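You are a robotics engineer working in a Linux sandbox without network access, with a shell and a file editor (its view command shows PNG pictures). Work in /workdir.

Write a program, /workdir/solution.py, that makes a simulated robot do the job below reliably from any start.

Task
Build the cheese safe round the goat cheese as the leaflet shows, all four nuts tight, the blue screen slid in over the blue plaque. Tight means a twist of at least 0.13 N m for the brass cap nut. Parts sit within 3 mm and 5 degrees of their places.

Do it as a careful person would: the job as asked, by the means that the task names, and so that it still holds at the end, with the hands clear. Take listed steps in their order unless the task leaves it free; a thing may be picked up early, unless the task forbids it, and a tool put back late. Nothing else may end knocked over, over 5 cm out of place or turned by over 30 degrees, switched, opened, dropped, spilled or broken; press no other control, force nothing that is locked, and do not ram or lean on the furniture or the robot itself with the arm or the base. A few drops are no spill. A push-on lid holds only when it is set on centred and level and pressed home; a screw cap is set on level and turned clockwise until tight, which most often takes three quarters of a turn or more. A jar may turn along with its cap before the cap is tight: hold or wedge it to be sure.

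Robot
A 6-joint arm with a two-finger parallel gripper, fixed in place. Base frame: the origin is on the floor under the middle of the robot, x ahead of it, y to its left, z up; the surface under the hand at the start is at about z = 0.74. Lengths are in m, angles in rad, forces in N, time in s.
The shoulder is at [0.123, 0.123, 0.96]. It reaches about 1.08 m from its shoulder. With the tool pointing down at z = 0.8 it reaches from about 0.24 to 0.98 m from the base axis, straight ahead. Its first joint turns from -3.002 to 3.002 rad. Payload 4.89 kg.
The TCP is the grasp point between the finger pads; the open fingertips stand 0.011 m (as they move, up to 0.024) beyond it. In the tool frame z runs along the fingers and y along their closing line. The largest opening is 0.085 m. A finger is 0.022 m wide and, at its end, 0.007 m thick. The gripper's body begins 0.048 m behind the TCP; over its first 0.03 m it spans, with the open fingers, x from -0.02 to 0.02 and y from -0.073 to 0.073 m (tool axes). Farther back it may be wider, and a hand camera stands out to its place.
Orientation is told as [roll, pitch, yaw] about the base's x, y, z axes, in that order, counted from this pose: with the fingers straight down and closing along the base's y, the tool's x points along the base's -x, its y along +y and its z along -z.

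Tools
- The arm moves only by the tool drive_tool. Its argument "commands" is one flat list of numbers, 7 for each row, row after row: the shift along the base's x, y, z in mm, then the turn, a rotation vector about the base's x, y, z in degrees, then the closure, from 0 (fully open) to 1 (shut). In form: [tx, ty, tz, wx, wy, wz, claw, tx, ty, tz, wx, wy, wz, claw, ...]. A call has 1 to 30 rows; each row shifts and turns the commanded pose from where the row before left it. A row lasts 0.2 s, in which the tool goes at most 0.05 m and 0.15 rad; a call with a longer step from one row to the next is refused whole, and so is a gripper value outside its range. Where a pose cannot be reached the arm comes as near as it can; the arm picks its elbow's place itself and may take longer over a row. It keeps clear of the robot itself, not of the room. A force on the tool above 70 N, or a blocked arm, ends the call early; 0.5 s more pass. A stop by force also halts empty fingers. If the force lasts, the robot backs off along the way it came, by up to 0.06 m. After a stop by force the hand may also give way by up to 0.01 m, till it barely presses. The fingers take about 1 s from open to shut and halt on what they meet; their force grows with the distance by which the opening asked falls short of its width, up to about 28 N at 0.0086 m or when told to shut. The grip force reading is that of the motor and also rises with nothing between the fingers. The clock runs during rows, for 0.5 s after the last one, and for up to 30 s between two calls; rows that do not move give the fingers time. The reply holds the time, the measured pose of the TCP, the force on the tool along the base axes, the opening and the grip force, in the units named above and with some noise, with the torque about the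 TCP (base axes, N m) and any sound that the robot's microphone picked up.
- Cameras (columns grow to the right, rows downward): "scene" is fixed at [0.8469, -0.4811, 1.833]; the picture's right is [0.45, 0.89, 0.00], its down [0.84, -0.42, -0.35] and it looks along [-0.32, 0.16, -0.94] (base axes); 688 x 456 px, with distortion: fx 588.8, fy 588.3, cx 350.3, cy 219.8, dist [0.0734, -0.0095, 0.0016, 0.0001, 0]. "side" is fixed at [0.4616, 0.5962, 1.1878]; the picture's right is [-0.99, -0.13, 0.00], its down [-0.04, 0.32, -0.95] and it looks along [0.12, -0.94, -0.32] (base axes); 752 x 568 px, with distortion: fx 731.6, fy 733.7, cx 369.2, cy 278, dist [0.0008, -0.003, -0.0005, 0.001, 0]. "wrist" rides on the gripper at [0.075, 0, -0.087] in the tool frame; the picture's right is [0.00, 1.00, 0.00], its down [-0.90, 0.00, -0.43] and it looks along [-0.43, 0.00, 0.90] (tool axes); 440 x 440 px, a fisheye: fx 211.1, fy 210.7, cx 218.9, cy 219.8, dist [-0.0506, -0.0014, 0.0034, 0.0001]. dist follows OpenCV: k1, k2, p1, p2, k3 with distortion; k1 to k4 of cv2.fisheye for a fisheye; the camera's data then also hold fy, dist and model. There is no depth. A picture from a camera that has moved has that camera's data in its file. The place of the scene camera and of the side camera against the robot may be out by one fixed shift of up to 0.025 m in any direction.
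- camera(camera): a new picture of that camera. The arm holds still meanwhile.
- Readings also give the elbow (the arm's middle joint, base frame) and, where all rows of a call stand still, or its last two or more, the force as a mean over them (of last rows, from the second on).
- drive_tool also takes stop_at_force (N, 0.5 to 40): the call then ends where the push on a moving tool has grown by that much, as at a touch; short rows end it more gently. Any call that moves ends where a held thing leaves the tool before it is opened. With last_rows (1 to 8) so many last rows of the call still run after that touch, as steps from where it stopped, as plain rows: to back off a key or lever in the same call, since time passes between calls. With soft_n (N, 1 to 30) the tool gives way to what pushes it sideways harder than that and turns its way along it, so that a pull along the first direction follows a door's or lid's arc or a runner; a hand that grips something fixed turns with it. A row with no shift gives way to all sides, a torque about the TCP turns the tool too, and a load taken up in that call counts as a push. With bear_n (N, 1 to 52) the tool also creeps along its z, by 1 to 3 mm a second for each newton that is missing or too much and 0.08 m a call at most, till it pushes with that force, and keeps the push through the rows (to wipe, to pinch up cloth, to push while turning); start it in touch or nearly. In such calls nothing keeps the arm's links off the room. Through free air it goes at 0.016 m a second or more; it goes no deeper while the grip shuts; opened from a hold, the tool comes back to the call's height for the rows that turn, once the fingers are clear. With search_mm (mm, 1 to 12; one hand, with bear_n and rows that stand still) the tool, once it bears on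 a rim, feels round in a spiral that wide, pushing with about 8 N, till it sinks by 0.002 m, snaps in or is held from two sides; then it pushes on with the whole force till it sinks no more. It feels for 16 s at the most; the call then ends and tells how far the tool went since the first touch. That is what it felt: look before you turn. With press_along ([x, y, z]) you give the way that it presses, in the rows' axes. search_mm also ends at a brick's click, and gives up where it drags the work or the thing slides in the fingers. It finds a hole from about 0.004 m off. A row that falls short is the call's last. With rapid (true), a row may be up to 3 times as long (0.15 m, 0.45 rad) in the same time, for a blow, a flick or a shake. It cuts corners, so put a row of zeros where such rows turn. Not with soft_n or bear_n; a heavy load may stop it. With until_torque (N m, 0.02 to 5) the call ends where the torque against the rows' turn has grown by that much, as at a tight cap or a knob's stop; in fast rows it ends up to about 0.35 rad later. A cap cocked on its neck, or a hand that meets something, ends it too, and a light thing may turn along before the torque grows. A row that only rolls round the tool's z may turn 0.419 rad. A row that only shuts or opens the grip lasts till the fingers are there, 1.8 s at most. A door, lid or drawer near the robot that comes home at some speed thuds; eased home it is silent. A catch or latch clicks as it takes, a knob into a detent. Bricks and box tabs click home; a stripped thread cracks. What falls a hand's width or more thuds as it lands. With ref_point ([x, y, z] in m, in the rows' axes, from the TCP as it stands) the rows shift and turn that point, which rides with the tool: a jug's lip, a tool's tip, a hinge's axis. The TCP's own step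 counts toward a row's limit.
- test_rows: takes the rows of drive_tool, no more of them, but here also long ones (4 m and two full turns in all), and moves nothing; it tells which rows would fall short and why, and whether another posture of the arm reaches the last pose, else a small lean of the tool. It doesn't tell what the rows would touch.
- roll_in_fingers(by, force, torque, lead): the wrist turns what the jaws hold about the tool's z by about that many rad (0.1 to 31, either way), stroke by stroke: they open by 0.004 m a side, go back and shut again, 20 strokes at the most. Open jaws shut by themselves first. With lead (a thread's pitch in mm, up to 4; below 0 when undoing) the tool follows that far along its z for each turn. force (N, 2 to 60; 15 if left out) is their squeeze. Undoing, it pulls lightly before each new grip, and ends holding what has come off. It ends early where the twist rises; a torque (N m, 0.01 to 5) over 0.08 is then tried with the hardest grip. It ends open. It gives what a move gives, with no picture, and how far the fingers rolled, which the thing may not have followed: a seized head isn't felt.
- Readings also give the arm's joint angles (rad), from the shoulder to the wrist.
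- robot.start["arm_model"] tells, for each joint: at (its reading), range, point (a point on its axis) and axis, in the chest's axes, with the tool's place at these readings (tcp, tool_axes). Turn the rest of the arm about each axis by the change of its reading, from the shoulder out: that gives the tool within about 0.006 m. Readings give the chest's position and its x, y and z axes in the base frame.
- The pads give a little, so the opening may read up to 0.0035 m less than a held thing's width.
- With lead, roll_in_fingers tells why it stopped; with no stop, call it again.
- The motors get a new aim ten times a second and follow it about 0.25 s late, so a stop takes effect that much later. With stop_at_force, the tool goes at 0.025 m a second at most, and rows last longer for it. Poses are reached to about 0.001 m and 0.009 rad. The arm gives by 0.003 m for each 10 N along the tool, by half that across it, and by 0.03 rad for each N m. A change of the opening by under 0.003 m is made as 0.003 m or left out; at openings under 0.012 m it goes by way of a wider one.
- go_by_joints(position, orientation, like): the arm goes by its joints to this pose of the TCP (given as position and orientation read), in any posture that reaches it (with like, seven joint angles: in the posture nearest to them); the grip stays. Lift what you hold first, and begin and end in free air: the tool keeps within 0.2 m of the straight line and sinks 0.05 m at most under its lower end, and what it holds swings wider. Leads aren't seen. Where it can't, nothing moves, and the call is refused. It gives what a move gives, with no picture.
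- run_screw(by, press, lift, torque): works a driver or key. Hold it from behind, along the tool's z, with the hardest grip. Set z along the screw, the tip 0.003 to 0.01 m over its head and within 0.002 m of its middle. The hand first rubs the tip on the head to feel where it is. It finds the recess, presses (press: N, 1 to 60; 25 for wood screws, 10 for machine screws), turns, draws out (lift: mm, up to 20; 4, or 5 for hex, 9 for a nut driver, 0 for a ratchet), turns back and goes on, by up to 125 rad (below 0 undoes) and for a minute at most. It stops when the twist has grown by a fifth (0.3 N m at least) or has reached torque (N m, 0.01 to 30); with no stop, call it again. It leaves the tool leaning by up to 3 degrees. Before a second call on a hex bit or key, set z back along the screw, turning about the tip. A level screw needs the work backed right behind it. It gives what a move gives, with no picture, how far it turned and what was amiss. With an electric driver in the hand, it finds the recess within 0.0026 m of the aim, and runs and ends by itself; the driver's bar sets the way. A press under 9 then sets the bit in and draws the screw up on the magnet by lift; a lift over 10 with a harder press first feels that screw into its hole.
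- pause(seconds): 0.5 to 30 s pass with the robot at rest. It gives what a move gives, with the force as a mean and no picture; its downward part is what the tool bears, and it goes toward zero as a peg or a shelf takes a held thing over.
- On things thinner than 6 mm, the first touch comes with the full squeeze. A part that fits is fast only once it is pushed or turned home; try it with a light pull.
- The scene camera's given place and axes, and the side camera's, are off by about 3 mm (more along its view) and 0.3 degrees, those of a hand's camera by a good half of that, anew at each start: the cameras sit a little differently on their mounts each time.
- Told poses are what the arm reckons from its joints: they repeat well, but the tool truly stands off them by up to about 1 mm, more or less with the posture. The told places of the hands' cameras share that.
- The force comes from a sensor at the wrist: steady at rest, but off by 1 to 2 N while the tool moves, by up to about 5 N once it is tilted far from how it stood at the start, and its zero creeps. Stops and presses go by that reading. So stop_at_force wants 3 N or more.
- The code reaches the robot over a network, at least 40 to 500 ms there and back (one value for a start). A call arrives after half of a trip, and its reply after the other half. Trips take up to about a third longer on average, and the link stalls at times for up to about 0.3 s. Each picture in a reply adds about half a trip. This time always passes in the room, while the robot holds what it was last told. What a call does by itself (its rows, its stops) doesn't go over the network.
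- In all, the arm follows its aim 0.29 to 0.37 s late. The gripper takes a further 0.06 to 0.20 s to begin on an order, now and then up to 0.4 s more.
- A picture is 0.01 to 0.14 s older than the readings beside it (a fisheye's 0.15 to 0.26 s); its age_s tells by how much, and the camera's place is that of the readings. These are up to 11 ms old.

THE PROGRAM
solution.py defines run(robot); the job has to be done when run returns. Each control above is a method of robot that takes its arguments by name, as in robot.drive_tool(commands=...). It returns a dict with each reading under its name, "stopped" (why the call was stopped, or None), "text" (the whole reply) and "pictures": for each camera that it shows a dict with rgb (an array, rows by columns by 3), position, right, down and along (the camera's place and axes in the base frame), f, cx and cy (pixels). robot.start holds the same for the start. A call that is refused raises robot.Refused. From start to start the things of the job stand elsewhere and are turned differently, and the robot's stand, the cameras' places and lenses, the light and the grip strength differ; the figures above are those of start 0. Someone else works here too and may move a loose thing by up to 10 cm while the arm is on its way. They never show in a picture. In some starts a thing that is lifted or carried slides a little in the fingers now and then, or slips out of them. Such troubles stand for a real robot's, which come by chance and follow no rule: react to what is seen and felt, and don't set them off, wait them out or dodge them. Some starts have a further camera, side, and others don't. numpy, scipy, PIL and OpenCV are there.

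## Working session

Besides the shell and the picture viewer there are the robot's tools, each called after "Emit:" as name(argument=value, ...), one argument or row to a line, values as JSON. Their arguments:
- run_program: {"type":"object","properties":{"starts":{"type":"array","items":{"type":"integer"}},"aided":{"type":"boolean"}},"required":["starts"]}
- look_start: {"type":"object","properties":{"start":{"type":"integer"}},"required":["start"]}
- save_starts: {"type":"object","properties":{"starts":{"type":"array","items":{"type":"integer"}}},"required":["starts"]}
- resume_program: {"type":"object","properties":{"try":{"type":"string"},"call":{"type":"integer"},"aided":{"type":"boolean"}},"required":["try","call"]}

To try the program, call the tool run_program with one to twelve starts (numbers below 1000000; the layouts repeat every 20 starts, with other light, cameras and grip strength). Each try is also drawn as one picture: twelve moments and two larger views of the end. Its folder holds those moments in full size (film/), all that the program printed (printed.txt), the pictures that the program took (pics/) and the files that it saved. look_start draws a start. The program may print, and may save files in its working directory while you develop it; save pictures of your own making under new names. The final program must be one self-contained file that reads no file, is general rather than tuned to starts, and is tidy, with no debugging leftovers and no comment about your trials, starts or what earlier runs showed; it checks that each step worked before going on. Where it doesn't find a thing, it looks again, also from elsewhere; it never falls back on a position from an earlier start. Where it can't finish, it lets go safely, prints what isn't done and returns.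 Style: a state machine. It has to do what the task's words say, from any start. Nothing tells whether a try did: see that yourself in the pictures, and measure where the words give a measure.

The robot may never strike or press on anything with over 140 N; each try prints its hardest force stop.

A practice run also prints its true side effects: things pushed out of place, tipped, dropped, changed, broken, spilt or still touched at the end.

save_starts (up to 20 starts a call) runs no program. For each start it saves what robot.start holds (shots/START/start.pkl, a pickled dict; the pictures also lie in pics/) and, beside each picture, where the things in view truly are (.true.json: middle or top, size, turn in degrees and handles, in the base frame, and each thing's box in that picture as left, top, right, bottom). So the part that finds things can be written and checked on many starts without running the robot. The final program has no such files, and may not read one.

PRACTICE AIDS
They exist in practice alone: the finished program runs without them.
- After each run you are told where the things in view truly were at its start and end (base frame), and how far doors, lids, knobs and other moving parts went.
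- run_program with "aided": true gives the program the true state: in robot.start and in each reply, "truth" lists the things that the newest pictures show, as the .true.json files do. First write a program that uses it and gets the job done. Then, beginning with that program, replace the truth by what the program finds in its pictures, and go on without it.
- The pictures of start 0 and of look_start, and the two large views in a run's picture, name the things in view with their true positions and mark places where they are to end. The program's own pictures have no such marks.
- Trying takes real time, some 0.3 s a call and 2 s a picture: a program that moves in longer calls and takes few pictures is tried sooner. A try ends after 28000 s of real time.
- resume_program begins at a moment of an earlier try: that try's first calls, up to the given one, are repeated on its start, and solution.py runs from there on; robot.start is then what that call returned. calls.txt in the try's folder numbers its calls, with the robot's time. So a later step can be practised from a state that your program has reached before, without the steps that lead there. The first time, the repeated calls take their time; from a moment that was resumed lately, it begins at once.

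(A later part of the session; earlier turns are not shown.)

```bash
cd /workdir; cat src/40_detect.py
```

```text
# ---------------------------------------------------------------- finding things

def surface(views, kind, points):
    """How much these points look like a kind of surface, from -1 to 1, and 0 where no view shows them."""
    total, weight = 0.0, 0.01
    for view in views:
        pixels = view.project(points)
        steepness = np.clip(unit(view.eye - points)[..., 2], 0, 1)
        trust = sample(view.clear, pixels) * view.framed(pixels) * steepness ** 4
        total = total + trust * (2 * sample(view.map_of(kind), pixels) - 1)
        weight = weight + trust
    return (total / weight).astype(np.float32)


def plan_grid(centre, half, step, z):
    offsets = np.arange(-round(half / step), round(half / step) + 1) * step
    xs, ys = np.meshgrid(centre[0] + offsets, centre[1] + offsets, indexing='ij')
    return np.dstack([xs, ys, np.full_like(xs, z)])


def peaks(scores, least, spacing):
    """The indices of the local maxima above a level, best first."""
    found = np.argwhere((scores == ndimage.maximum_filter(scores, 2 * spacing + 1)) & (scores > least))
    kept = []
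    for index in sorted(map(tuple, found), key=lambda index: -scores[index]):
        if all(np.hypot(index[0] - i, index[1] - j) > spacing for i, j in kept):
            kept.append(index)
    return kept


def spots(xs, ys):
    return np.array(list(itertools.product(xs, ys)), float)


def ring(radius, count=12):
    return np.array([radius * heading(angle)[:2] for angle in np.arange(count) * 2 * np.pi / count])


def frame(half, count=4):
    side = spots(np.linspace(-half, half, count + 1)[:-1], [-half])
    return np.vstack([side @ level(0, 0, 0, k * QUARTER)[:2, :2].T for k in range(4)])


def search(views, probes, centre, half, floor, step, yaws=(0.0,), least=0.5):
    """Slides and turns a pattern over the table. Returns (score, pose) pairs, best first.

    A probe is (kind of surface, height in mm, spots in mm, weight); a negative weight asks for anything else.
    """
    margin = int(max(np.linalg.norm(probe[2], axis=1).max() for probe in probes) * MM / step) + 2
    size = 2 * round(half / step) + 1
    maps = [surface(views, kind, plan_grid(centre, (size // 2 + margin) * step, step, floor + z * MM))
            for kind, z, _, _ in probes]
    best, best_yaw = np.full((size, size), -9.0, np.float32), np.zeros((size, size))
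    for yaw in yaws:
        scores = np.zeros((size, size), np.float32)
        for values, (_, _, places, weight) in zip(maps, probes):
            cells = np.round(places @ level(0, 0, 0, yaw)[:2, :2].T * MM / step).astype(int) + margin
            scores += sum(values[i:i + size, j:j + size] for i, j in cells) * np.float32(weight / len(cells))
        best_yaw[scores > best] = yaw
        best = np.maximum(best, scores)
    best = cv2.GaussianBlur(best, (0, 0), 0.7) / sum(abs(probe[3]) for probe in probes)
    grid = plan_grid(centre, size // 2 * step, step, floor)
    return [(best[index], level(*grid[index], best_yaw[index])) for index in peaks(best, least, int(0.014 / step) + 1)]


def turns(degrees, period=360):
    return np.arange(0, period, degrees) * DEG


def nearest_view(views, where):
    """The view that looks most steeply down on a place that it shows."""
    point = where[:3, 3] + UP * 0.02
    return max(views, key=lambda view: unit(view.eye - point)[2] + view.sees(point[None])[0])


def find_base(views, centre, half, floor):
    """The base's pose, to within a quarter turn, in a list that is empty if it is not seen."""
    probes = [('straw', 19, frame(43), 2), ('straw', 19, frame(58), -1), ('oak', 18, frame(60), 1),
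              ('oak', 18, frame(97, 6), 1), ('oak', 8, frame(116, 6), -0.5)]
    for _, where in search(views, probes, centre, half, floor, 5 * MM, turns(5, 90), 0.25)[:1]:
        where, share = fit(nearest_view(views, where), BASE, where, reaches=(7, 5, 3, 2))
        if share > 0.5:
            return [where]
    return []


def find_roof(views, centre, half, floor):
    probes = [('pine', 8, frame(96, 6), 2), ('pine', 8, frame(58), 1), ('pine', 8, frame(110, 6), -1)]
    for _, where in search(views, probes, centre, half, floor, 5 * MM, turns(4, 90), 0.25)[:1]:
        view = nearest_view(views, where)
        where, _ = fit(view, Shape(ROOF.solids[:1], 'wood'), where, reaches=(8, 5, 3, 2))
        slot = np.array([(x, -PITCH, 8) for x in range(-60, 61, 10)]) * MM
        sides = [where @ level(0, 0, 0, k * QUARTER) for k in range(4)]
        marks = [surface(views, 'pine', carry(side, slot)).mean() for side in sides]
        where, share = fit(view, ROOF, sides[np.argmin(marks)], reaches=(3, 2))
        if share > 0.5 and np.sort(marks)[1] - min(marks) > 0.4:
            return [where]
    return []


def rack_slot(rack, slot):
    return rack @ level(0, RACK_SLOTS[slot] * MM, 5 * MM)


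def find_rack(views, centre, half, floor, filled):
    """The rack's pose; filled tells which slots hold a screen, the last one being the blue screen's."""
    rails = range(-60, 61, 15)
    probes = [('dark', 32, np.vstack([frame(70), frame(40)]), 2), ('dark', 16, frame(92), -1)]
    if any(filled[:3]):
        probes.append(('pine', 124, spots(rails, [y for y, full in zip(RACK_SLOTS[:3], filled) if full]), 1.5))
    if filled[3]:
        probes += [('blue', 121, spots(rails, RACK_SLOTS[3:]), 1), ('blue', 155, spots((-15, 0, 15), RACK_SLOTS[3:]), 0.5)]
    for _, where in search(views, probes, centre, half, floor, 5 * MM, turns(6), 0.1)[:1]:
        yaws = yaw_of(where) + np.arange(-8, 9) * DEG
        for _, where in search(views, probes, where[:3, 3], 0.014, floor, 2 * MM, yaws, 0.3)[:1]:
            return where
    return None


def find_table(views, centre, floor):
    """The table top's pose, with its y pointing away from the robot."""
    half = TABLE_TOP.points.max(axis=0)[:2] / MM
    probes = [('table', 0, frame(1, 16) * (half + margin), weight) for margin, weight in ((-15, 1), (15, -1))]
    yaws = bearing(centre) - QUARTER + np.arange(-60, 61, 2) * DEG
    _, spot = search(views, probes, centre, 0.5, floor, 10 * MM, yaws, -1)[0]
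    return fit_level(views, TABLE_TOP, spot)[0]


def find_leaflet(views, centre, half, floor):
    probes = []
    for up, drawn, blank, weight in ((45, (-118, -101, -84, 80, 103, 126), (-180, -155, -45, 25, 45, 160, 185), 2),
                                     (125, (-155, -52, 52), (-103, 103, 135, 165), 1),
                                     (205, (-155, -52, 25, 52, 80, 155), (-108,), 0.5)):
        y, z = -94 + up * np.cos(55 * DEG), up * np.sin(55 * DEG)
        probes += [('print', z, spots(drawn, (y - 7, y + 7)), weight), ('table', z, spots(blank, (y - 7, y + 7)), weight)]
    yaws = bearing(centre) - QUARTER + np.arange(-48, 49, 4) * DEG
    for _, spot in search(views, probes, centre, half, floor, 8 * MM, yaws, 0.55)[:1]:
        where, share = fit_level(views, LEAFLET_FACE, spot @ level(0, 8 * MM, 0))
        return where if share > 0.4 else spot
    return None


def distinct(poses, spacing):
    """The poses without those that lie close to an earlier one."""
    kept = []
    for where in poses:
        if all(apart(where, other) > spacing for other in kept):
            kept.append(where)
    return kept


def find_nuts(views, centre, half, floor):
    probes = [('brass', 12, np.vstack([ring(3, 6), [(0, 0)]]), 2), ('brass', 12, ring(20), -1)]
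    found = [(unit(view.eye - where[:3, 3])[2], where) for view in views
             for _, where in search([view], probes, centre, half, floor, 2.5 * MM, least=0.3)[:10]
             if view.sees(carry(where, [NUT.middle]))[0]]
    return distinct([where for _, where in sorted(found, key=lambda pair: -pair[0])], 0.017)


def bright_disc(view, centre, half, floor, ground):
    """The best match, as (score, pose), of a pale disc like the cheese's top that is brighter than all round it."""
    step = 2.5 * MM
    grid = plan_grid(centre, half + 0.045, step, floor + 32 * MM)
    pixels = view.project(grid)
    light, around = (sample(view.map_of(kind), pixels) for kind in ('light', ground))
    pale = sample(np.maximum(view.map_of('table'), view.map_of('rind')), pixels)

    def at(values, spot):
        return np.roll(values, tuple(-np.round(spot * MM / step).astype(int)), (0, 1))

    rim = np.mean([np.clip((at(light, 20 * spot) - at(light, 31 * spot)) / 0.05, -1, 1) for spot in ring(1, 16)], axis=0)
    colour = np.mean([at(pale, 15 * spot) + at(np.maximum(pale, around), 45 * spot) for spot in ring(1, 16)], axis=0) / 2
    steep = sample(view.clear, pixels) * view.framed(pixels) * (unit(view.eye - grid)[..., 2] > 0.8)
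    scores = cv2.GaussianBlur(rim * colour ** 2 * steep, (0, 0), 0.8)[18:-18, 18:-18]
    return scores.max(), level(*grid[18:-18, 18:-18].reshape(-1, 3)[scores.argmax(), :2], floor)


def find_cheese(views, centre, half, floor):
    """The cheese is told by its shape, or, where the hand shades it, by its colour."""
    ground = 'base' if floor > TABLE + 0.01 else 'table'
    score, where = max((bright_disc(view, centre, half, floor, ground) for view in views), key=lambda pair: pair[0])
    if score > 0.8:
        return [where]
    probes = [('rind', 32, np.vstack([ring(10, 6), ring(20)]), 2), (ground, 10, ring(40, 16), 1)]
    return [where for _, where in search(views, probes, centre, half, floor, 3 * MM, least=0.45)[:1]]


def find_bores(view, centre, half, floor):
    """Dark dots in oak at the height of a standing post's top."""
    step = 1.25 * MM
    grid = plan_grid(centre, half, step, floor + 124 * MM)
    pixels = view.project(grid)
    light, oak = sample(view.map_of('light'), pixels), sample(view.map_of('oak'), pixels)
    radius = np.hypot(*np.mgrid[-8:9, -8:9]) * step
    core, rim = (zone.astype(np.float32) / zone.sum() for zone in (radius < 2.1 * MM, (radius > 6 * MM) & (radius < 9.5 * MM)))
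    darkest_rim = cv2.erode(light, (rim > 0).astype(np.uint8))
    scores = (1 - cv2.filter2D(light, -1, core) / np.maximum(darkest_rim, 0.05)) * cv2.filter2D(oak, -1, rim) ** 2
    scores *= sample(view.clear, pixels) * view.framed(pixels) * (unit(view.eye - grid)[..., 2] > 0.55)
    return [level(*grid[index][:2], floor) for index in peaks(scores, 0.1, 12)[:16]]


def groove_mark(view, side):
    """How clearly a post shows a groove on its +x side: as a stripe down that face, or else as a notch in its top."""
    def contrast(groove, beside):
        groove, beside = (np.log(view.colours(carry(side, np.multiply(points, MM))) + 0.05) for points in (groove, beside))
        return np.linalg.norm(groove - beside.mean(axis=0), axis=1).mean()

    heights = [z for z in range(60, 115, 6) if view.sees(carry(side, np.array([(15, -9, z), (15, 9, z)]) * MM)).all()]
    if len(heights) > 2 and unit(carry(inverse(side), view.eye) - (15 * MM, 0, 90 * MM))[0] > 0.15:
        return np.mean([contrast([(15, y, z) for y in (-2.5, 0, 2.5)], [(15, -9, z), (15, 9, z)]) for z in heights])
    return contrast([(x, y, 124) for x in (12, 13.5) for y in (-2, 0, 2)], [(12.5, -8.5, 124), (12.5, 8.5, 124), (8, 0, 124)])


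def fit_post(view, where):
    """A standing post's pose from its bore's place, with its grooves facing its x and y, and the share of edges met."""
    top = Shape(POST_BODY, None, rectangle(0, 0, 15, 15, 124, 'any'))
    where = max((where @ level(0, 0, 0, yaw) for yaw in turns(6, 90)), key=lambda option: evidence(view, top, option))
    where, _ = fit(view, POST_BLANK, where, reaches=(3, 2))
    sides = [where @ level(0, 0, 0, k * QUARTER) for k in range(4)]
    marks = np.array([groove_mark(view, side) for side in sides])
    return fit(view, POST, sides[np.argmax(marks + np.roll(marks, -1))], reaches=(2,))


def find_posts(views, centre, half, floor):
    """The poses of the standing posts."""
    body = np.array([(x, y, z) for z in (122, 100, 75, 50, 25) for x, y in ring(7, 4)]) * MM
    found = []
    for where in [bore for view in views for bore in find_bores(view, centre, half, floor)]:
        points = carry(where, body)
        showing = {view: points[seen] for view in views for seen in [view.sees(points)] if seen[:8].all()}
        if not showing or any(apart(where, other) < 0.02 for other in found):
            continue
        if min(sample(view.map_of('wood'), view.project(seen)).mean() for view, seen in showing.items()) > 0.7:
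            where, share = fit_post(nearest_view(showing, where), where)
            if share > 0.55:
                found.append(where)
    return found


def lying(shape, tilt=QUARTER):
    """The pose, from the spot under its middle, of an upright shape that has fallen along x."""
    turned_over = pose(turn=(0, tilt, 0)) @ pose(-shape.middle)
    return shifted(turned_over, -UP * carry(turned_over, shape.points)[:, 2].min())


def find_lying_posts(views, centre, half, floor):
    lengths = range(-50, 51, 20)
    probes = [('oak', 22, spots(lengths, (-7, 7)), 2), ('oak', 15, spots(lengths, (-32, 32)), -1), ('oak', 15, spots((-80, 80), (-7, 7)), -0.5)]
    found = []
    for _, spot in search(views, probes, centre, half, floor, 4 * MM, turns(6, 180), 0.5)[:8]:
        view = nearest_view(views, spot)
        where, share = fit(view, POST_OUTLINE, spot @ lying(POST), reaches=(7, 5, 3, 2))
        if share > 0.6 and view.sees(carry(where, POST.wire)).mean() > 0.7:
            found.append(where)
    return distinct(found, 0.03)


def frames_round(view, hole):
    """The poses of a screen's frame whose window would show as this contour."""
    outline = cv2.convexHull(view.rays(hole))
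    corners = cv2.approxPolyDP(outline, 0.04 * cv2.arcLength(outline, True), True)
    if len(corners) != 4 or cv2.contourArea(corners) > 1.3 * cv2.contourArea(view.rays(hole)):
        return []
    window = np.array([a for a, _, _ in FRAME.marks])
    solutions = [cv2.solvePnPGeneric(window * (1, 1, 0), np.roll(corners[::-1], k, axis=0), np.eye(3), None, flags=cv2.SOLVEPNP_IPPE)
                 for k in (0, 1)]
    return [view.camera @ pose(place.ravel(), turn.ravel()) @ level(0, 0, -window[0, 2])
            for _, rotations, places, _ in solutions for turn, place in zip(rotations, places) if np.isfinite(turn).all()]


def fit_frame(views, where, floor):
    """Refines the pose of a screen's frame, which lies flat or leans on something. Returns it with the share of edges met."""
    stages = (5, 4, 3, 2), (1.5, 1.5)
    where, share = fit_jointly(views, FRAME, where, (5 * MM, 5 * MM, 10 * MM, 0.1, 0.1, 0.05), *stages)
    if tilt_of(where) < 5 * DEG and where[2, 3] < floor + 12 * MM:
        where = level(*where[:2, 3], floor + 3 * MM, yaw_of(where))
        return fit_jointly(views, FRAME, where, resting(where), *stages)
    return where, share


def windows(view, kind):
    """The contours of the holes in a kind of surface. What shows through a mesh is darker, so brightness helps to tell them."""
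    for least in (0, 0.3, 0.45, 0.6):
        mask = (view.map_of(kind) * view.clear > 0.4) & (view.map_of('light') > least)
        contours, nesting = cv2.findContours(mask.astype(np.uint8), cv2.RETR_CCOMP, cv2.CHAIN_APPROX_NONE)
        yield from (contour for k, contour in enumerate(contours) if nesting[0, k, 3] >= 0 and cv2.contourArea(contour) > 300)


def find_frames(views, kind, centre, half, floor):
    """The poses of screens' frames with this kind of surface, the clearest first. One view can mislead, so others have to agree."""
    rim, mesh = (np.insert(frame(1) * size, 2, 3, axis=1) * MM for size in ((61.5, 52.5), (30, 25)))
    found = []
    for view in views:
        known = [(where @ inverse(ON_FRAME))[:3, 3] for shape, where in view.things if PANE in shape.solids]
        for rough in [where for hole in windows(view, kind) for where in frames_round(view, hole)]:
            line = unit(rough[:3, 3] - view.eye)
            is_known = any(np.linalg.norm(np.cross(line, middle - view.eye)) < 0.022 for middle in known)
            if is_known or np.abs(rough[:2, 3] - centre[:2]).max() > half or not -0.04 < rough[2, 3] - floor < 0.2:
                continue
            where, share = fit_frame([view], rough, floor)
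            is_alike = surface([view], kind, carry(where, rim)).mean() > 0.5 > 1 + surface([view], 'straw', carry(where, mesh)).mean()
            if share > 0.7 and is_alike and view.sees(carry(where, rim)).mean() > 0.7:
                showing = [other for other in views if other is not view and other.sees(carry(where, rim)).mean() > 0.5]
                showing.sort(key=lambda other: np.linalg.norm(other.eye - where[:3, 3]))
                where, share = fit_frame([view] + showing[:2], where, floor)
                if share > 0.65:
                    found.append((share - 0.3 * (not showing) - np.linalg.norm(view.eye - where[:3, 3]) / 2, where))
    return distinct([where for _, where in sorted(found, key=lambda pair: -pair[0])], 0.05)


def plaque_mark(view, side):
    """How much cooler in colour the middle of the base's -y side is than its ends, or None if that is hidden."""
    warmths = []
    for xs in (range(-28, 29, 4), [*range(-72, -47, 4), *range(48, 73, 4)]):
        face = carry(side, np.array([(x, -104.5, z) for x in xs for z in (8, 11)]) * MM)
        seen = view.sees(face)
        if seen.mean() < 0.3:
            return None
        colours = view.colours(face[seen]) + 0.02
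        warmths.append(np.log(colours[:, 0] / colours[:, 2]).mean())
    return warmths[1] - warmths[0]
```

```bash
cd /workdir; cat src/50_arm.py src/60_kinds.py
```

```text
# ---------------------------------------------------------------- the arm

SHOULDER = np.array([0.06, 0.0, 0.96])
AXIS = SHOULDER[:2]
ARM_LENGTH, WRIST_OFFSET, WRIST_LINK, TOOL_LENGTH, LINK_RADIUS = 0.817, 0.1335, 0.1, 0.242, 0.055
TWIST_LIMIT = 2.9


def swing_at(place):
    """The first joint's angle with the wrist over this place."""
    offset = place[:2] - AXIS
    return bearing(offset) - np.arcsin(WRIST_OFFSET / max(np.linalg.norm(offset), 0.2))


def wrist_of(tool):
    return tool[:3, 3] - TOOL_LENGTH * tool[:3, 2]


def twist_of(tool):
    """The last joint's angle."""
    side = heading(swing_at(wrist_of(tool)) + QUARTER)
    return np.arctan2(side @ tool[:3, 0], side @ tool[:3, 1])


def lean_of(tool):
    """The turn, in its own axes, by which a tool leans from pointing down."""
    return turn_of(inverse(tool_down(tool[:3, 3], yaw_of(tool))) @ tool)


def wrist_joints(tool):
    """The places of the wrist's joints, from the tool to the forearm."""
    wrist = wrist_of(tool)
    side = heading(swing_at(wrist) + QUARTER)
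    knuckle = wrist - WRIST_LINK * unit(np.cross(tool[:3, 2], side))
    return wrist, knuckle, knuckle - WRIST_OFFSET * side


def stretch_of(tool):
    """The share of its length to which the arm is stretched."""
    return np.linalg.norm(wrist_joints(tool)[2] - SHOULDER) / ARM_LENGTH


def fold_of(tool):
    """The angle by which the wrist's first link is folded back from the forearm."""
    wrist, knuckle, joint = wrist_joints(tool)
    chord, link = (np.arctan2(-line[2], line @ heading(swing_at(wrist))) for line in (joint - SHOULDER, wrist - knuckle))
    return chord + np.arccos(min(stretch_of(tool), 1)) - link


def links_of(tool):
    """Points along the middle of the wrist and the forearm."""
    wrist, knuckle, joint = wrist_joints(tool)
    bend = ARM_LENGTH / 2 * np.sqrt(max(1 - stretch_of(tool) ** 2, 0))
    elbow = (SHOULDER + joint) / 2 + bend * unit(np.cross(joint - SHOULDER, knuckle - joint))
    return np.vstack([np.linspace(wrist, knuckle, 3), np.linspace(knuckle, joint, 4), np.linspace(joint, elbow, 10)])


def room_for(tool, opening, things, enough):
    """How near the hand and the arm come to any of these (shape, pose) pairs, as far as it is under enough."""
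    return min(distances(links_of(tool), things).min() - LINK_RADIUS,
               *(gap((shape, tool), things, enough) for shape in (gripper_shape(opening), WRIST)))


def attainable(tool):
    is_wrist_bent = -0.75 < tool[:3, 2] @ heading(swing_at(wrist_of(tool)) + QUARTER) < 0.92
    return is_wrist_bent and abs(twist_of(tool)) < TWIST_LIMIT and 0.2 < stretch_of(tool) < 0.985 and fold_of(tool) < 172 * DEG


def is_tipped(tool):
    return tilt_of(tool) < 130 * DEG


def righted(tool):
    """The pose, if it is tipped far, turned to point down a little ahead of where it was."""
    if not is_tipped(tool):
        return tool
    upright = pose(turn=unit(np.cross(UP, tool[:3, 2])) * (np.pi - tilt_of(tool))) @ tool
    upright[:3, 3] = tool[:3, 3] + tool[:3, 2] * (0.1, 0.1, 0)
    return upright


def drawn_back(tool):
    return tool @ pose((0, 0, -0.045))


def within_reach(tool):
    """The pose, leaning outward as far as the arm needs to get there."""
    axis = heading(bearing(tool[:2, 3] - AXIS) - QUARTER)
    leaning = tool.copy()
    for angle in np.arange(0, 45, 0.5) * DEG:
        leaning[:3, :3] = pose(turn=axis * angle)[:3, :3] @ tool[:3, :3]
        if stretch_of(leaning) < 0.985:
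            break
    return leaning


def between(start, goal, share):
    """A pose on the straight way between two poses."""
    change = inverse(start) @ goal
    return start @ pose(share * change[:3, 3], share * turn_of(change))


def swung(start, goal, share):
    """A pose on an arc round the arm's axis that keeps the last joint within its range."""
    def terms(tool):
        offset = tool[:2, 3] - AXIS
        twist = twist_of(tool)
        slip = wrap(swing_at(tool[:3, 3]) - yaw_of(tool) - twist)
        return np.array([np.linalg.norm(offset), bearing(offset), tool[2, 3], twist + slip, *lean_of(tool)])

    radius, angle, z, twist, *lean = terms(start) * (1 - share) + terms(goal) * share
    place = np.array([*AXIS, z]) + radius * heading(angle)
    return tool_down(place, swing_at(place) - twist) @ pose(turn=lean)


def way(path, start, goal, step, eased=True):
    """Poses along a path, at most a step apart, that start and end gently."""
    coarse = [path(start, goal, share) for share in np.linspace(0, 1, 9)]
    changes = [inverse(a) @ b for a, b in zip(coarse, coarse[1:])]
    length = 8 * max(max(np.linalg.norm(change[:3, 3]) / step, np.linalg.norm(turn_of(change)) / 0.135) for change in changes)
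    count = int(length) + 1
    speeds = np.array([0.3, 0.7] + [1.0] * (count - 1) + [0.7, 0.3] if eased and count > 1 else [1.0] * count)
    return [path(start, goal, share) for share in np.cumsum(speeds) / speeds.sum()]


class Setback(Exception):
    """A step did not go as planned."""


class OutOfReach(Setback):
    """The arm came only part of the way."""


class Arm:
    """Moves the tool through poses and keeps the newest readings."""

    def __init__(self, robot):
        self.robot, self.reading = robot, robot.start
        self.aim, self.closure = self.told, 0.0

    @property
    def told(self):
        turn = Rotation.from_euler('xyz', self.reading['orientation']).as_rotvec()
        return pose(self.reading['position'], turn) @ DOWN

    @property
    def opening(self):
        return self.reading['gripper_width']

    @property
    def is_squeezing(self):
        return self.reading['gripper_force'] > 2

    def rows(self, poses):
        """The commands with a row for each pose."""
        rows = [[*((b - a)[:3, 3] / MM), *(turn_of(b @ inverse(a)) / DEG), self.closure] for a, b in zip([self.aim] + poses, poses)]
        return np.round(rows, 4).ravel().tolist()

    def can_follow(self, poses):
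        """Whether the robot finds these poses in reach and clear of itself."""
        sparse_poses = poses[::-(len(poses) // 30 + 1)][::-1]
        return 'fall short' not in self.robot.test_rows(commands=self.rows(sparse_poses))['text']

    def send(self, poses, **options):
        """One call of the drive. Returns why it was stopped, if it was."""
        self.reading = self.robot.drive_tool(commands=self.rows(poses), **options)
        return self.reading['stopped']

    def drive(self, poses, **options):
        """Goes through these poses. Tells whether it got there without the touch that the options ask for."""
        for first in range(0, len(poses), 30):
            start, batch = self.aim, poses[first:first + 30]
            stopped = self.send(batch, **options)
            if stopped and "row's line" in stopped:
                line = (batch[-1] - start)[:3, 3]
                self.aim = between(start, batch[-1], (self.told - start)[:3, 3] @ line / max(line @ line, 1e-12))
                return False
            if stopped or 'out of reach' in self.reading['text']:
                self.aim = self.told
                raise Setback(stopped) if stopped else OutOfReach('a pose is out of reach')
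            self.aim = batch[-1]
        self.resync()
        return True

    def resync(self):
        """Rows are relative, so the commanded pose is only known through where the tool comes to rest."""
        change = inverse(self.aim) @ self.told
        far = np.linalg.norm(change[:3, 3]) > 1.5 * MM or np.linalg.norm(turn_of(change)) > 0.01
        self.aim = between(self.aim, self.told, 1.0 if far else 0.3)

    def follow(self, poses):
        self.drive(poses + poses[-1:])

    def move(self, goal, step=0.04):
        self.follow(way(between, self.aim, goal, step))

    def rise(self, by, step=0.015):
        self.move(within_reach(shifted(self.aim, UP * by)), step)

    def creep(self, goal, force=4, step=2 * MM):
        """Goes slowly and stops at a touch. Tells whether the goal was reached without one."""
        return self.drive(way(between, self.aim, goal, step, eased=False), stop_at_force=force)

    def settle(self, goal, tip):
        """Corrects the pose in small steps, so that a point given in the tool's frame comes to lie as at the goal."""
        for attempt in range(4):
            told = self.told
            turn, miss = turn_of(goal @ inverse(told)), carry(goal, tip) - carry(told, tip)
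            if attempt < 2 and np.abs(turn).max() > 0.0055:
                self.move(goal @ inverse(told) @ self.aim, 5 * MM)
            elif np.abs(miss[:2]).max() > 0.55 * MM or abs(miss[2]) > 1.5 * MM:
                self.move(shifted(self.aim, miss), 5 * MM)
            else:
                break

    def feel_in(self, width):
        """Bears down and feels round in a spiral, this many mm wide, for a way in."""
        self.send([self.aim], bear_n=7, search_mm=width, press_along=[0, 0, -1])
        self.aim = self.told

    def bear_along(self, poses):
        """Goes through these poses while bearing down lightly."""
        self.drive([self.aim] * 3 + poses + poses[-1:], bear_n=6)

    def roll(self, **options):
        """Turns what lies between the fingers. Returns how far, and whether the twist asked for was reached."""
        self.reading = self.robot.roll_in_fingers(**options)
        self.aim = self.told
        return abs(self.reading['fingers rolled']), 'rose to the torque' in (self.reading['stopped'] or '')

    def route(self, goal, height):
        """Poses that rise to a height, swing over the goal and sink to it."""
        above_start, above_goal = (shifted(where, UP * max(height - where[2, 3], 0)) for where in (self.aim, goal))
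        stations, poses = (self.aim, above_start, righted(above_start), righted(above_goal), above_goal, goal), []
        for path, start, end in zip((between, between, swung, between, between), stations, stations[1:]):
            if not np.allclose(start, end, atol=1e-4):
                poses += way(lambda *ends: within_reach(path(*ends)), start, end, 0.044)
        return poses or [goal]

    def set_opening(self, opening):
        self.closure = float(np.interp(opening / MM, (0, 8.4, 17.1, 25.2, 42.3, 64.4, 85), (1, 0.9, 0.8, 0.7, 0.5, 0.25, 0)))

    def grip(self, opening):
        self.set_opening(opening)
        self.drive([self.aim] * 3)


class HandCamera:
    """Takes pictures and places them in the frame of the arm's own readings."""

    def __init__(self, arm):
        self.arm, self.mount, self.white, self.errors = arm, MOUNT, None, []

    def shoot(self):
        picture = self.arm.robot.camera(camera='wrist')['pictures']['wrist']
        tool, told = camera_of(picture) @ inverse(MOUNT), self.arm.told
        self.errors.append([*(tool - told)[:3, 3], *turn_of(tool @ inverse(told))])
        return picture, self.arm.opening

    def develop(self, picture, opening):
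        error = np.mean(self.errors, axis=0)
        given = camera_of(picture) @ inverse(MOUNT)
        tool = pose(turn=-error[3:]) @ given
        tool[:3, 3] = given[:3, 3] - error[:3]
        view = View(picture, tool, opening, self.mount, self.white)
        self.white = view.white
        return view

    def look(self):
        return self.develop(*self.shoot())


# ---------------------------------------------------------------- the kinds of parts

LEANS = (0, -12, 12, -24, 24)
ROUND = tuple(turns(15))


def is_raised(where):
    return where[2, 3] > TABLE + 0.008


def is_overturned(where):
    return tilt_of(where) > 140 * DEG


def is_centred(hold):
    return abs(hold[0, 3]) < 0.02


class Part:
    """A kind of part: how it is found, held and put in. Lengths are in mm."""

    symmetry = (0.0,)   # turns that leave it looking the same
    squeeze = 0         # the opening asked while it is held
    offsets = (0,)      # places along its x at which it may be gripped
    sides = (0.0,)      # turns of the hand about it
    carrying_offsets, carrying_sides = (0,), (0.0, np.pi)  # the same two as it lies
    scoop = None        # the (x, z) of the fingertips in the slanting hold by which it is stood up after a fall
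    perch = None        # the height at which it may come to lie on the safe
    nudges = ()         # the spots beside its seat that are tried when it does not enter
    leeway = 4          # how far it may slide in the fingers before it is gripped anew
    seated = 2.2        # the height over its seat at which it counts as put in
    proud = 4.5         # the same, as it shows in a picture from above
    is_watched = False  # whether the hand camera can tell how it lies in the fingers

    def hold(self, x, z, side, lean, overlap=0):
        """The tool's pose in the part's frame, with the fingertips reaching this far past a point."""
        reach = fingertip(self.width * MM) - overlap * MM
        return tool_down((x * MM, 0, z * MM), side) @ pose(turn=(0, lean * DEG, 0)) @ pose((0, 0, -reach))

    def slanting_hold(self):
        return self.hold(*self.scoop, 0, -45)

    def holds(self, where):
        """The ways to take it as it stands or lies: a cost, the hold and its poses that look alike, cheapest first."""
        if is_upright(where):
            alike = [where @ level(0, 0, 0, turn) for turn in self.symmetry]
            options = [(abs(lean) / 6 + abs(x) / 3, self.hold(x, self.tips + self.bite / 2 + abs(lean) / 8, side, lean, self.bite / 2))
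                       for lean, x, side in itertools.product(LEANS, self.offsets, self.sides)]
        else:
            alike, options = self.either_end(where), [(0, self.slanting_hold())] + self.carrying_holds(QUARTER, 10)
            if is_overturned(where):
                options += self.carrying_holds(tilt_of(where), 30)
        return [(cost, hold, alike) for cost, hold in sorted(options, key=lambda option: option[0])]

    def carrying_holds(self, tilt, cost):
        """Holds, with their costs, by which a fallen part is carried off and laid down at this tilt."""
        return [(cost + abs(lean) / 6 + abs(x) / self.width * 5 + 4 * abs(np.sin(side)) + 4 * abs(np.sin(2 * side)),
                 inverse(lying(self.shape, tilt)) @ level(0, 0, 0, side) @ self.hold(x, self.width / 2 + 1 + abs(lean) / 12, 0, lean, 6))
                for lean, x, side in itertools.product((0, -15, 15, -30, 30, -45, 45), self.carrying_offsets, self.carrying_sides)]

    def either_end(self, where):
        """The poses that a lying part cannot be told from."""
        return [where, where @ pose((0, 0, 2 * self.shape.middle[2]), (np.pi, 0, 0))]

    def middle(self, where):
        return carry(where, self.shape.middle)

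    def find(self, views, centre, half, floor):
        """The rough poses of such parts on a level top."""
        return []

    def find_fallen(self, views, centre, half, floor):
        """The rough poses of such parts that have fallen over, where find does not see them."""
        return []

    def refine(self, view, where):
        """Its exact pose from a close view, or None if it is not there."""
        where, share = fit(view, self.shape, where, resting(where, 0.1), (4, 3, 2))
        return where if share > 0.55 else None

    def miss(self, view, where):
        """Its true pose from the one assumed, as seen once the fingers have closed on it."""
        return np.eye(4)

    def is_home(self, off):
        """Whether a part seen at this pose from its seat is in its place."""
        return off[2, 3] < self.proud * MM


class Post(Part):
    name, shape = 'post', POST
    seen_held = Shape(POST_BODY, 'any', POST.marks)
    width, wide, tips, bite = 30, 48, 91, 33
    sides, carrying_offsets = tuple(turns(90)), (0, -16, 16, -32, 32, -48, 48)
    scoop, perch = (3, 95), 18
    nudges = (*ring(1.9, 4), *ring(3.2, 8))
    entry, proud, leeway, is_watched = 140, 3.2, 10, True
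    seats = [level(i * PITCH * MM, j * PITCH * MM, 14 * MM, k * QUARTER) for k, (i, j) in enumerate(CORNERS)]
    find, find_fallen = staticmethod(find_posts), staticmethod(find_lying_posts)

    def refine(self, view, where):
        if not is_upright(where):
            where, share = fit(view, POST_OUTLINE, where)
        elif is_raised(where):
            where, share = fit(view, self.seen_held, where, (MM, MM, 2 * MM, 1e-6, 1e-6, 0.03), (3, 2))
        else:
            where, share = fit_post(view, where)
        return where if share > 0.6 else None


class Cheese(Part):
    name, shape = 'cheese', CHEESE
    seen_held = CHEESE_ON_STRAW
    width, wide, tips, bite = 53, 80, 6, 22
    symmetry, squeeze, perch = ROUND, 49.5, 18
    entry, seated = 0, 26
    seats = [level(0, 0, 18 * MM)]
    find = staticmethod(find_cheese)

    def refine(self, view, where):
        for spot in find_cheese([view], where[:3, 3], 0.02, where[2, 3]):
            spot = level(*spot[:3, 3], yaw_of(where))
            return fit(view, CHEESE_ON_STRAW if is_raised(spot) else CHEESE, spot, resting(spot, 0), (6, 4, 3, 2))[0]
        return None

    def is_home(self, off):
        return np.linalg.norm(off[:2, 3]) < 2 * MM


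class FlyScreen(Part):
    name, shape, rail, face = 'fly screen', FLY_SCREEN, 'pine', 'wood'
    seen_held = Shape([PANE], 'any', rectangle(0, 0, 68.5, 3, 119, 'any'))
    width, wide, tips, bite = 6, 19, 95, 24
    symmetry, offsets = (0.0, np.pi), (0, -44)
    entry, seated = 120, 26
    nudges = ((0, 0), (1.4, 0), (-1.4, 0), (0, 1.2), (0, -1.2), (2.6, 0), (-2.6, 0))
    seats = [level(0, 0, 0, k * QUARTER) @ level(0, -PITCH * MM, 18 * MM) for k in (1, 2, 3)]
    spreads = (MM, 3 * MM, 0.5 * MM, 1e-6, 1e-6, 0.03)

    def either_end(self, where):
        return [where, where @ inverse(ON_FRAME) @ level(0, 0, 0, np.pi) @ ON_FRAME]

    def top_end(self, views, ends):
        """Of the two poses that a frame allows, the one to go by."""
        return min(ends, key=tilt_of)

    def find_fallen(self, views, centre, half, floor):
        found = [self.top_end(views, FlyScreen.either_end(self, where @ ON_FRAME)) for where in find_frames(views, self.face, centre, half, floor)]
        return [level(*where[:3, 3], yaw_of(where)) if is_upright(where) else where for where in found]

    def stands_at(self, views, where):
        """Whether the views show its top rail at about this pose."""
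        rail = np.array([(x, 0, 118) for x in range(-45, 46, 10)]) * MM
        return surface([nearest_view(views, where)], self.rail, carry(where, rail)).mean() > 0

    def seek(self, view, where):
        """Slides a rough pose along the top rail until both ends match. One that slipped may have stayed on top of its slot."""
        best = []
        for z, doubt in ((0, 0), (-27 if is_raised(where) else 27, 0.2)):
            rough, _ = fit(view, self.shape, shifted(where, UP * z * MM), self.spreads, (8, 5, 3, 2))
            ends = Edges(view, Shape(self.shape.solids, None, self.shape.marks[1:4:2]), rough, spacing=0.5, hidden_too=True)
            options = [rough @ level(x * MM, 0, 0) for x in range(-30, 31)]
            scores = ndimage.uniform_filter1d([ends.score(inverse(view.camera) @ option) for option in options], 3)
            best.append((scores.max() - doubt, options[scores.argmax()]))
        return max(best, key=lambda pair: pair[0])[1]

    def refine(self, view, where):
        if not is_upright(where):
            return where
        where, share = fit(view, self.shape, where, self.spreads, (3, 2))
        return where if share > 0.55 else None

    def miss(self, view, where):
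        """Out of its slot it can shift lengthwise, which shows on its stile under the camera."""
        side = level(0, 0, 0, np.pi * (carry(inverse(where), view.eye)[0] < 0))
        if not (is_raised(where) and is_upright(where)) or carry(inverse(where @ side), view.eye)[0] > 0.1:
            return np.eye(4)
        shifts = np.arange(-30, 30, 0.5)
        scores = [evidence(view, STILE, where @ side @ level(shift * MM, 0, 0)) - 0.006 * abs(shift) for shift in shifts]
        return level(side[0, 0] * shifts[np.argmax(ndimage.gaussian_filter1d(scores, 1))] * MM, 0, 0)


class Roof(Part):
    name, shape = 'roof', ROOF
    seen_held = Shape(ROOF.solids[:1], 'any', ROOF_SLOT + [edge for i, j in CORNERS for edge in circle(i * PITCH, j * PITCH, 3.5, 8, 'dark')])
    width, wide, tips, bite = 18, 45, 12, 22
    sides, perch = (0.0, np.pi), 154
    entry, seated, is_watched = 16, 3, True
    seats = [level(0, 0, 138 * MM)]
    find = staticmethod(find_roof)


class Nut(Part):
    name, shape = 'nut', NUT
    seen_held = NUT
    width, wide, tips, bite = 18, 36, 3.5, 14
    symmetry, offsets, perch = ROUND, (0, -6, 6), 146
    scoop, carrying_offsets, carrying_sides = (-1, 10), offsets, ROUND
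    entry, seated = 8, 7
    seats = [level(i * PITCH * MM, j * PITCH * MM, 146 * MM) for i, j in CORNERS]
    find = staticmethod(find_nuts)

    def either_end(self, where):
        return [where]

    def refine(self, view, where):
        """Its outline and its hole also tell whether it stands, lies or rests on its dome, and which way it points."""
        def doubt(option):
            is_hole_shown = unit(carry(inverse(option), view.eye))[2] < -0.45
            light = view.colours(carry(option, np.insert(np.vstack([ring(0.7, 4), ring(6, 8)]), 2, 0, axis=1) * MM)).mean(axis=1)
            is_hole_seen = light[:4].mean() < 0.55 * light[4:].min()
            return misfit(view, NUT, option) - 0.15 * is_upright(option) + is_hole_shown * (0.8 - 1.1 * is_hole_seen)

        spot = level(*self.middle(where)[:2], carry(where, NUT.points)[:, 2].min(), yaw_of(where))
        fits = [fit(view, NUT, spot, resting(spot, 0), (4, 3, 2))]
        for posture in (lying(NUT, tilt * DEG) for tilt in (90, 149, 172)):
            shape = Shape([Solid(carry(posture, NUT.points))], 'brass')
            turned_fits = [fit(view, shape, spot @ level(0, 0, 0, yaw), reaches=(4, 3, 2)) for yaw in turns(30)]
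            fits += [(where @ posture, share) for where, share in turned_fits]
        where, share = min(fits, key=lambda pair: doubt(pair[0]))
        return where if share > 0.55 else None


class BlueScreen(FlyScreen):
    name, shape, rail, face = 'blue screen', BLUE_SCREEN, 'blue', 'blue'
    seen_held = Shape([PANE, TAB], 'blue', BLUE_SCREEN.marks)
    tips, bite = 133, 25
    offsets = (0,)
    entry = 128
    seats = [level(0, -PITCH * MM, 18 * MM)]

    def either_end(self, where):
        return [where]

    def top_end(self, views, ends):
        tab = np.insert(spots((-12, 0, 12), (130, 140, 150)), 1, 0, axis=1) * MM
        return max(ends, key=lambda end: surface(views, 'blue', carry(end, tab)).mean())


POSTS, CHEESES, FLY_SCREENS, ROOFS, NUTS, BLUE_SCREENS = ORDER = Post(), Cheese(), FlyScreen(), Roof(), Nut(), BlueScreen()
RACKED = (FLY_SCREENS, FLY_SCREENS, FLY_SCREENS, BLUE_SCREENS)
```

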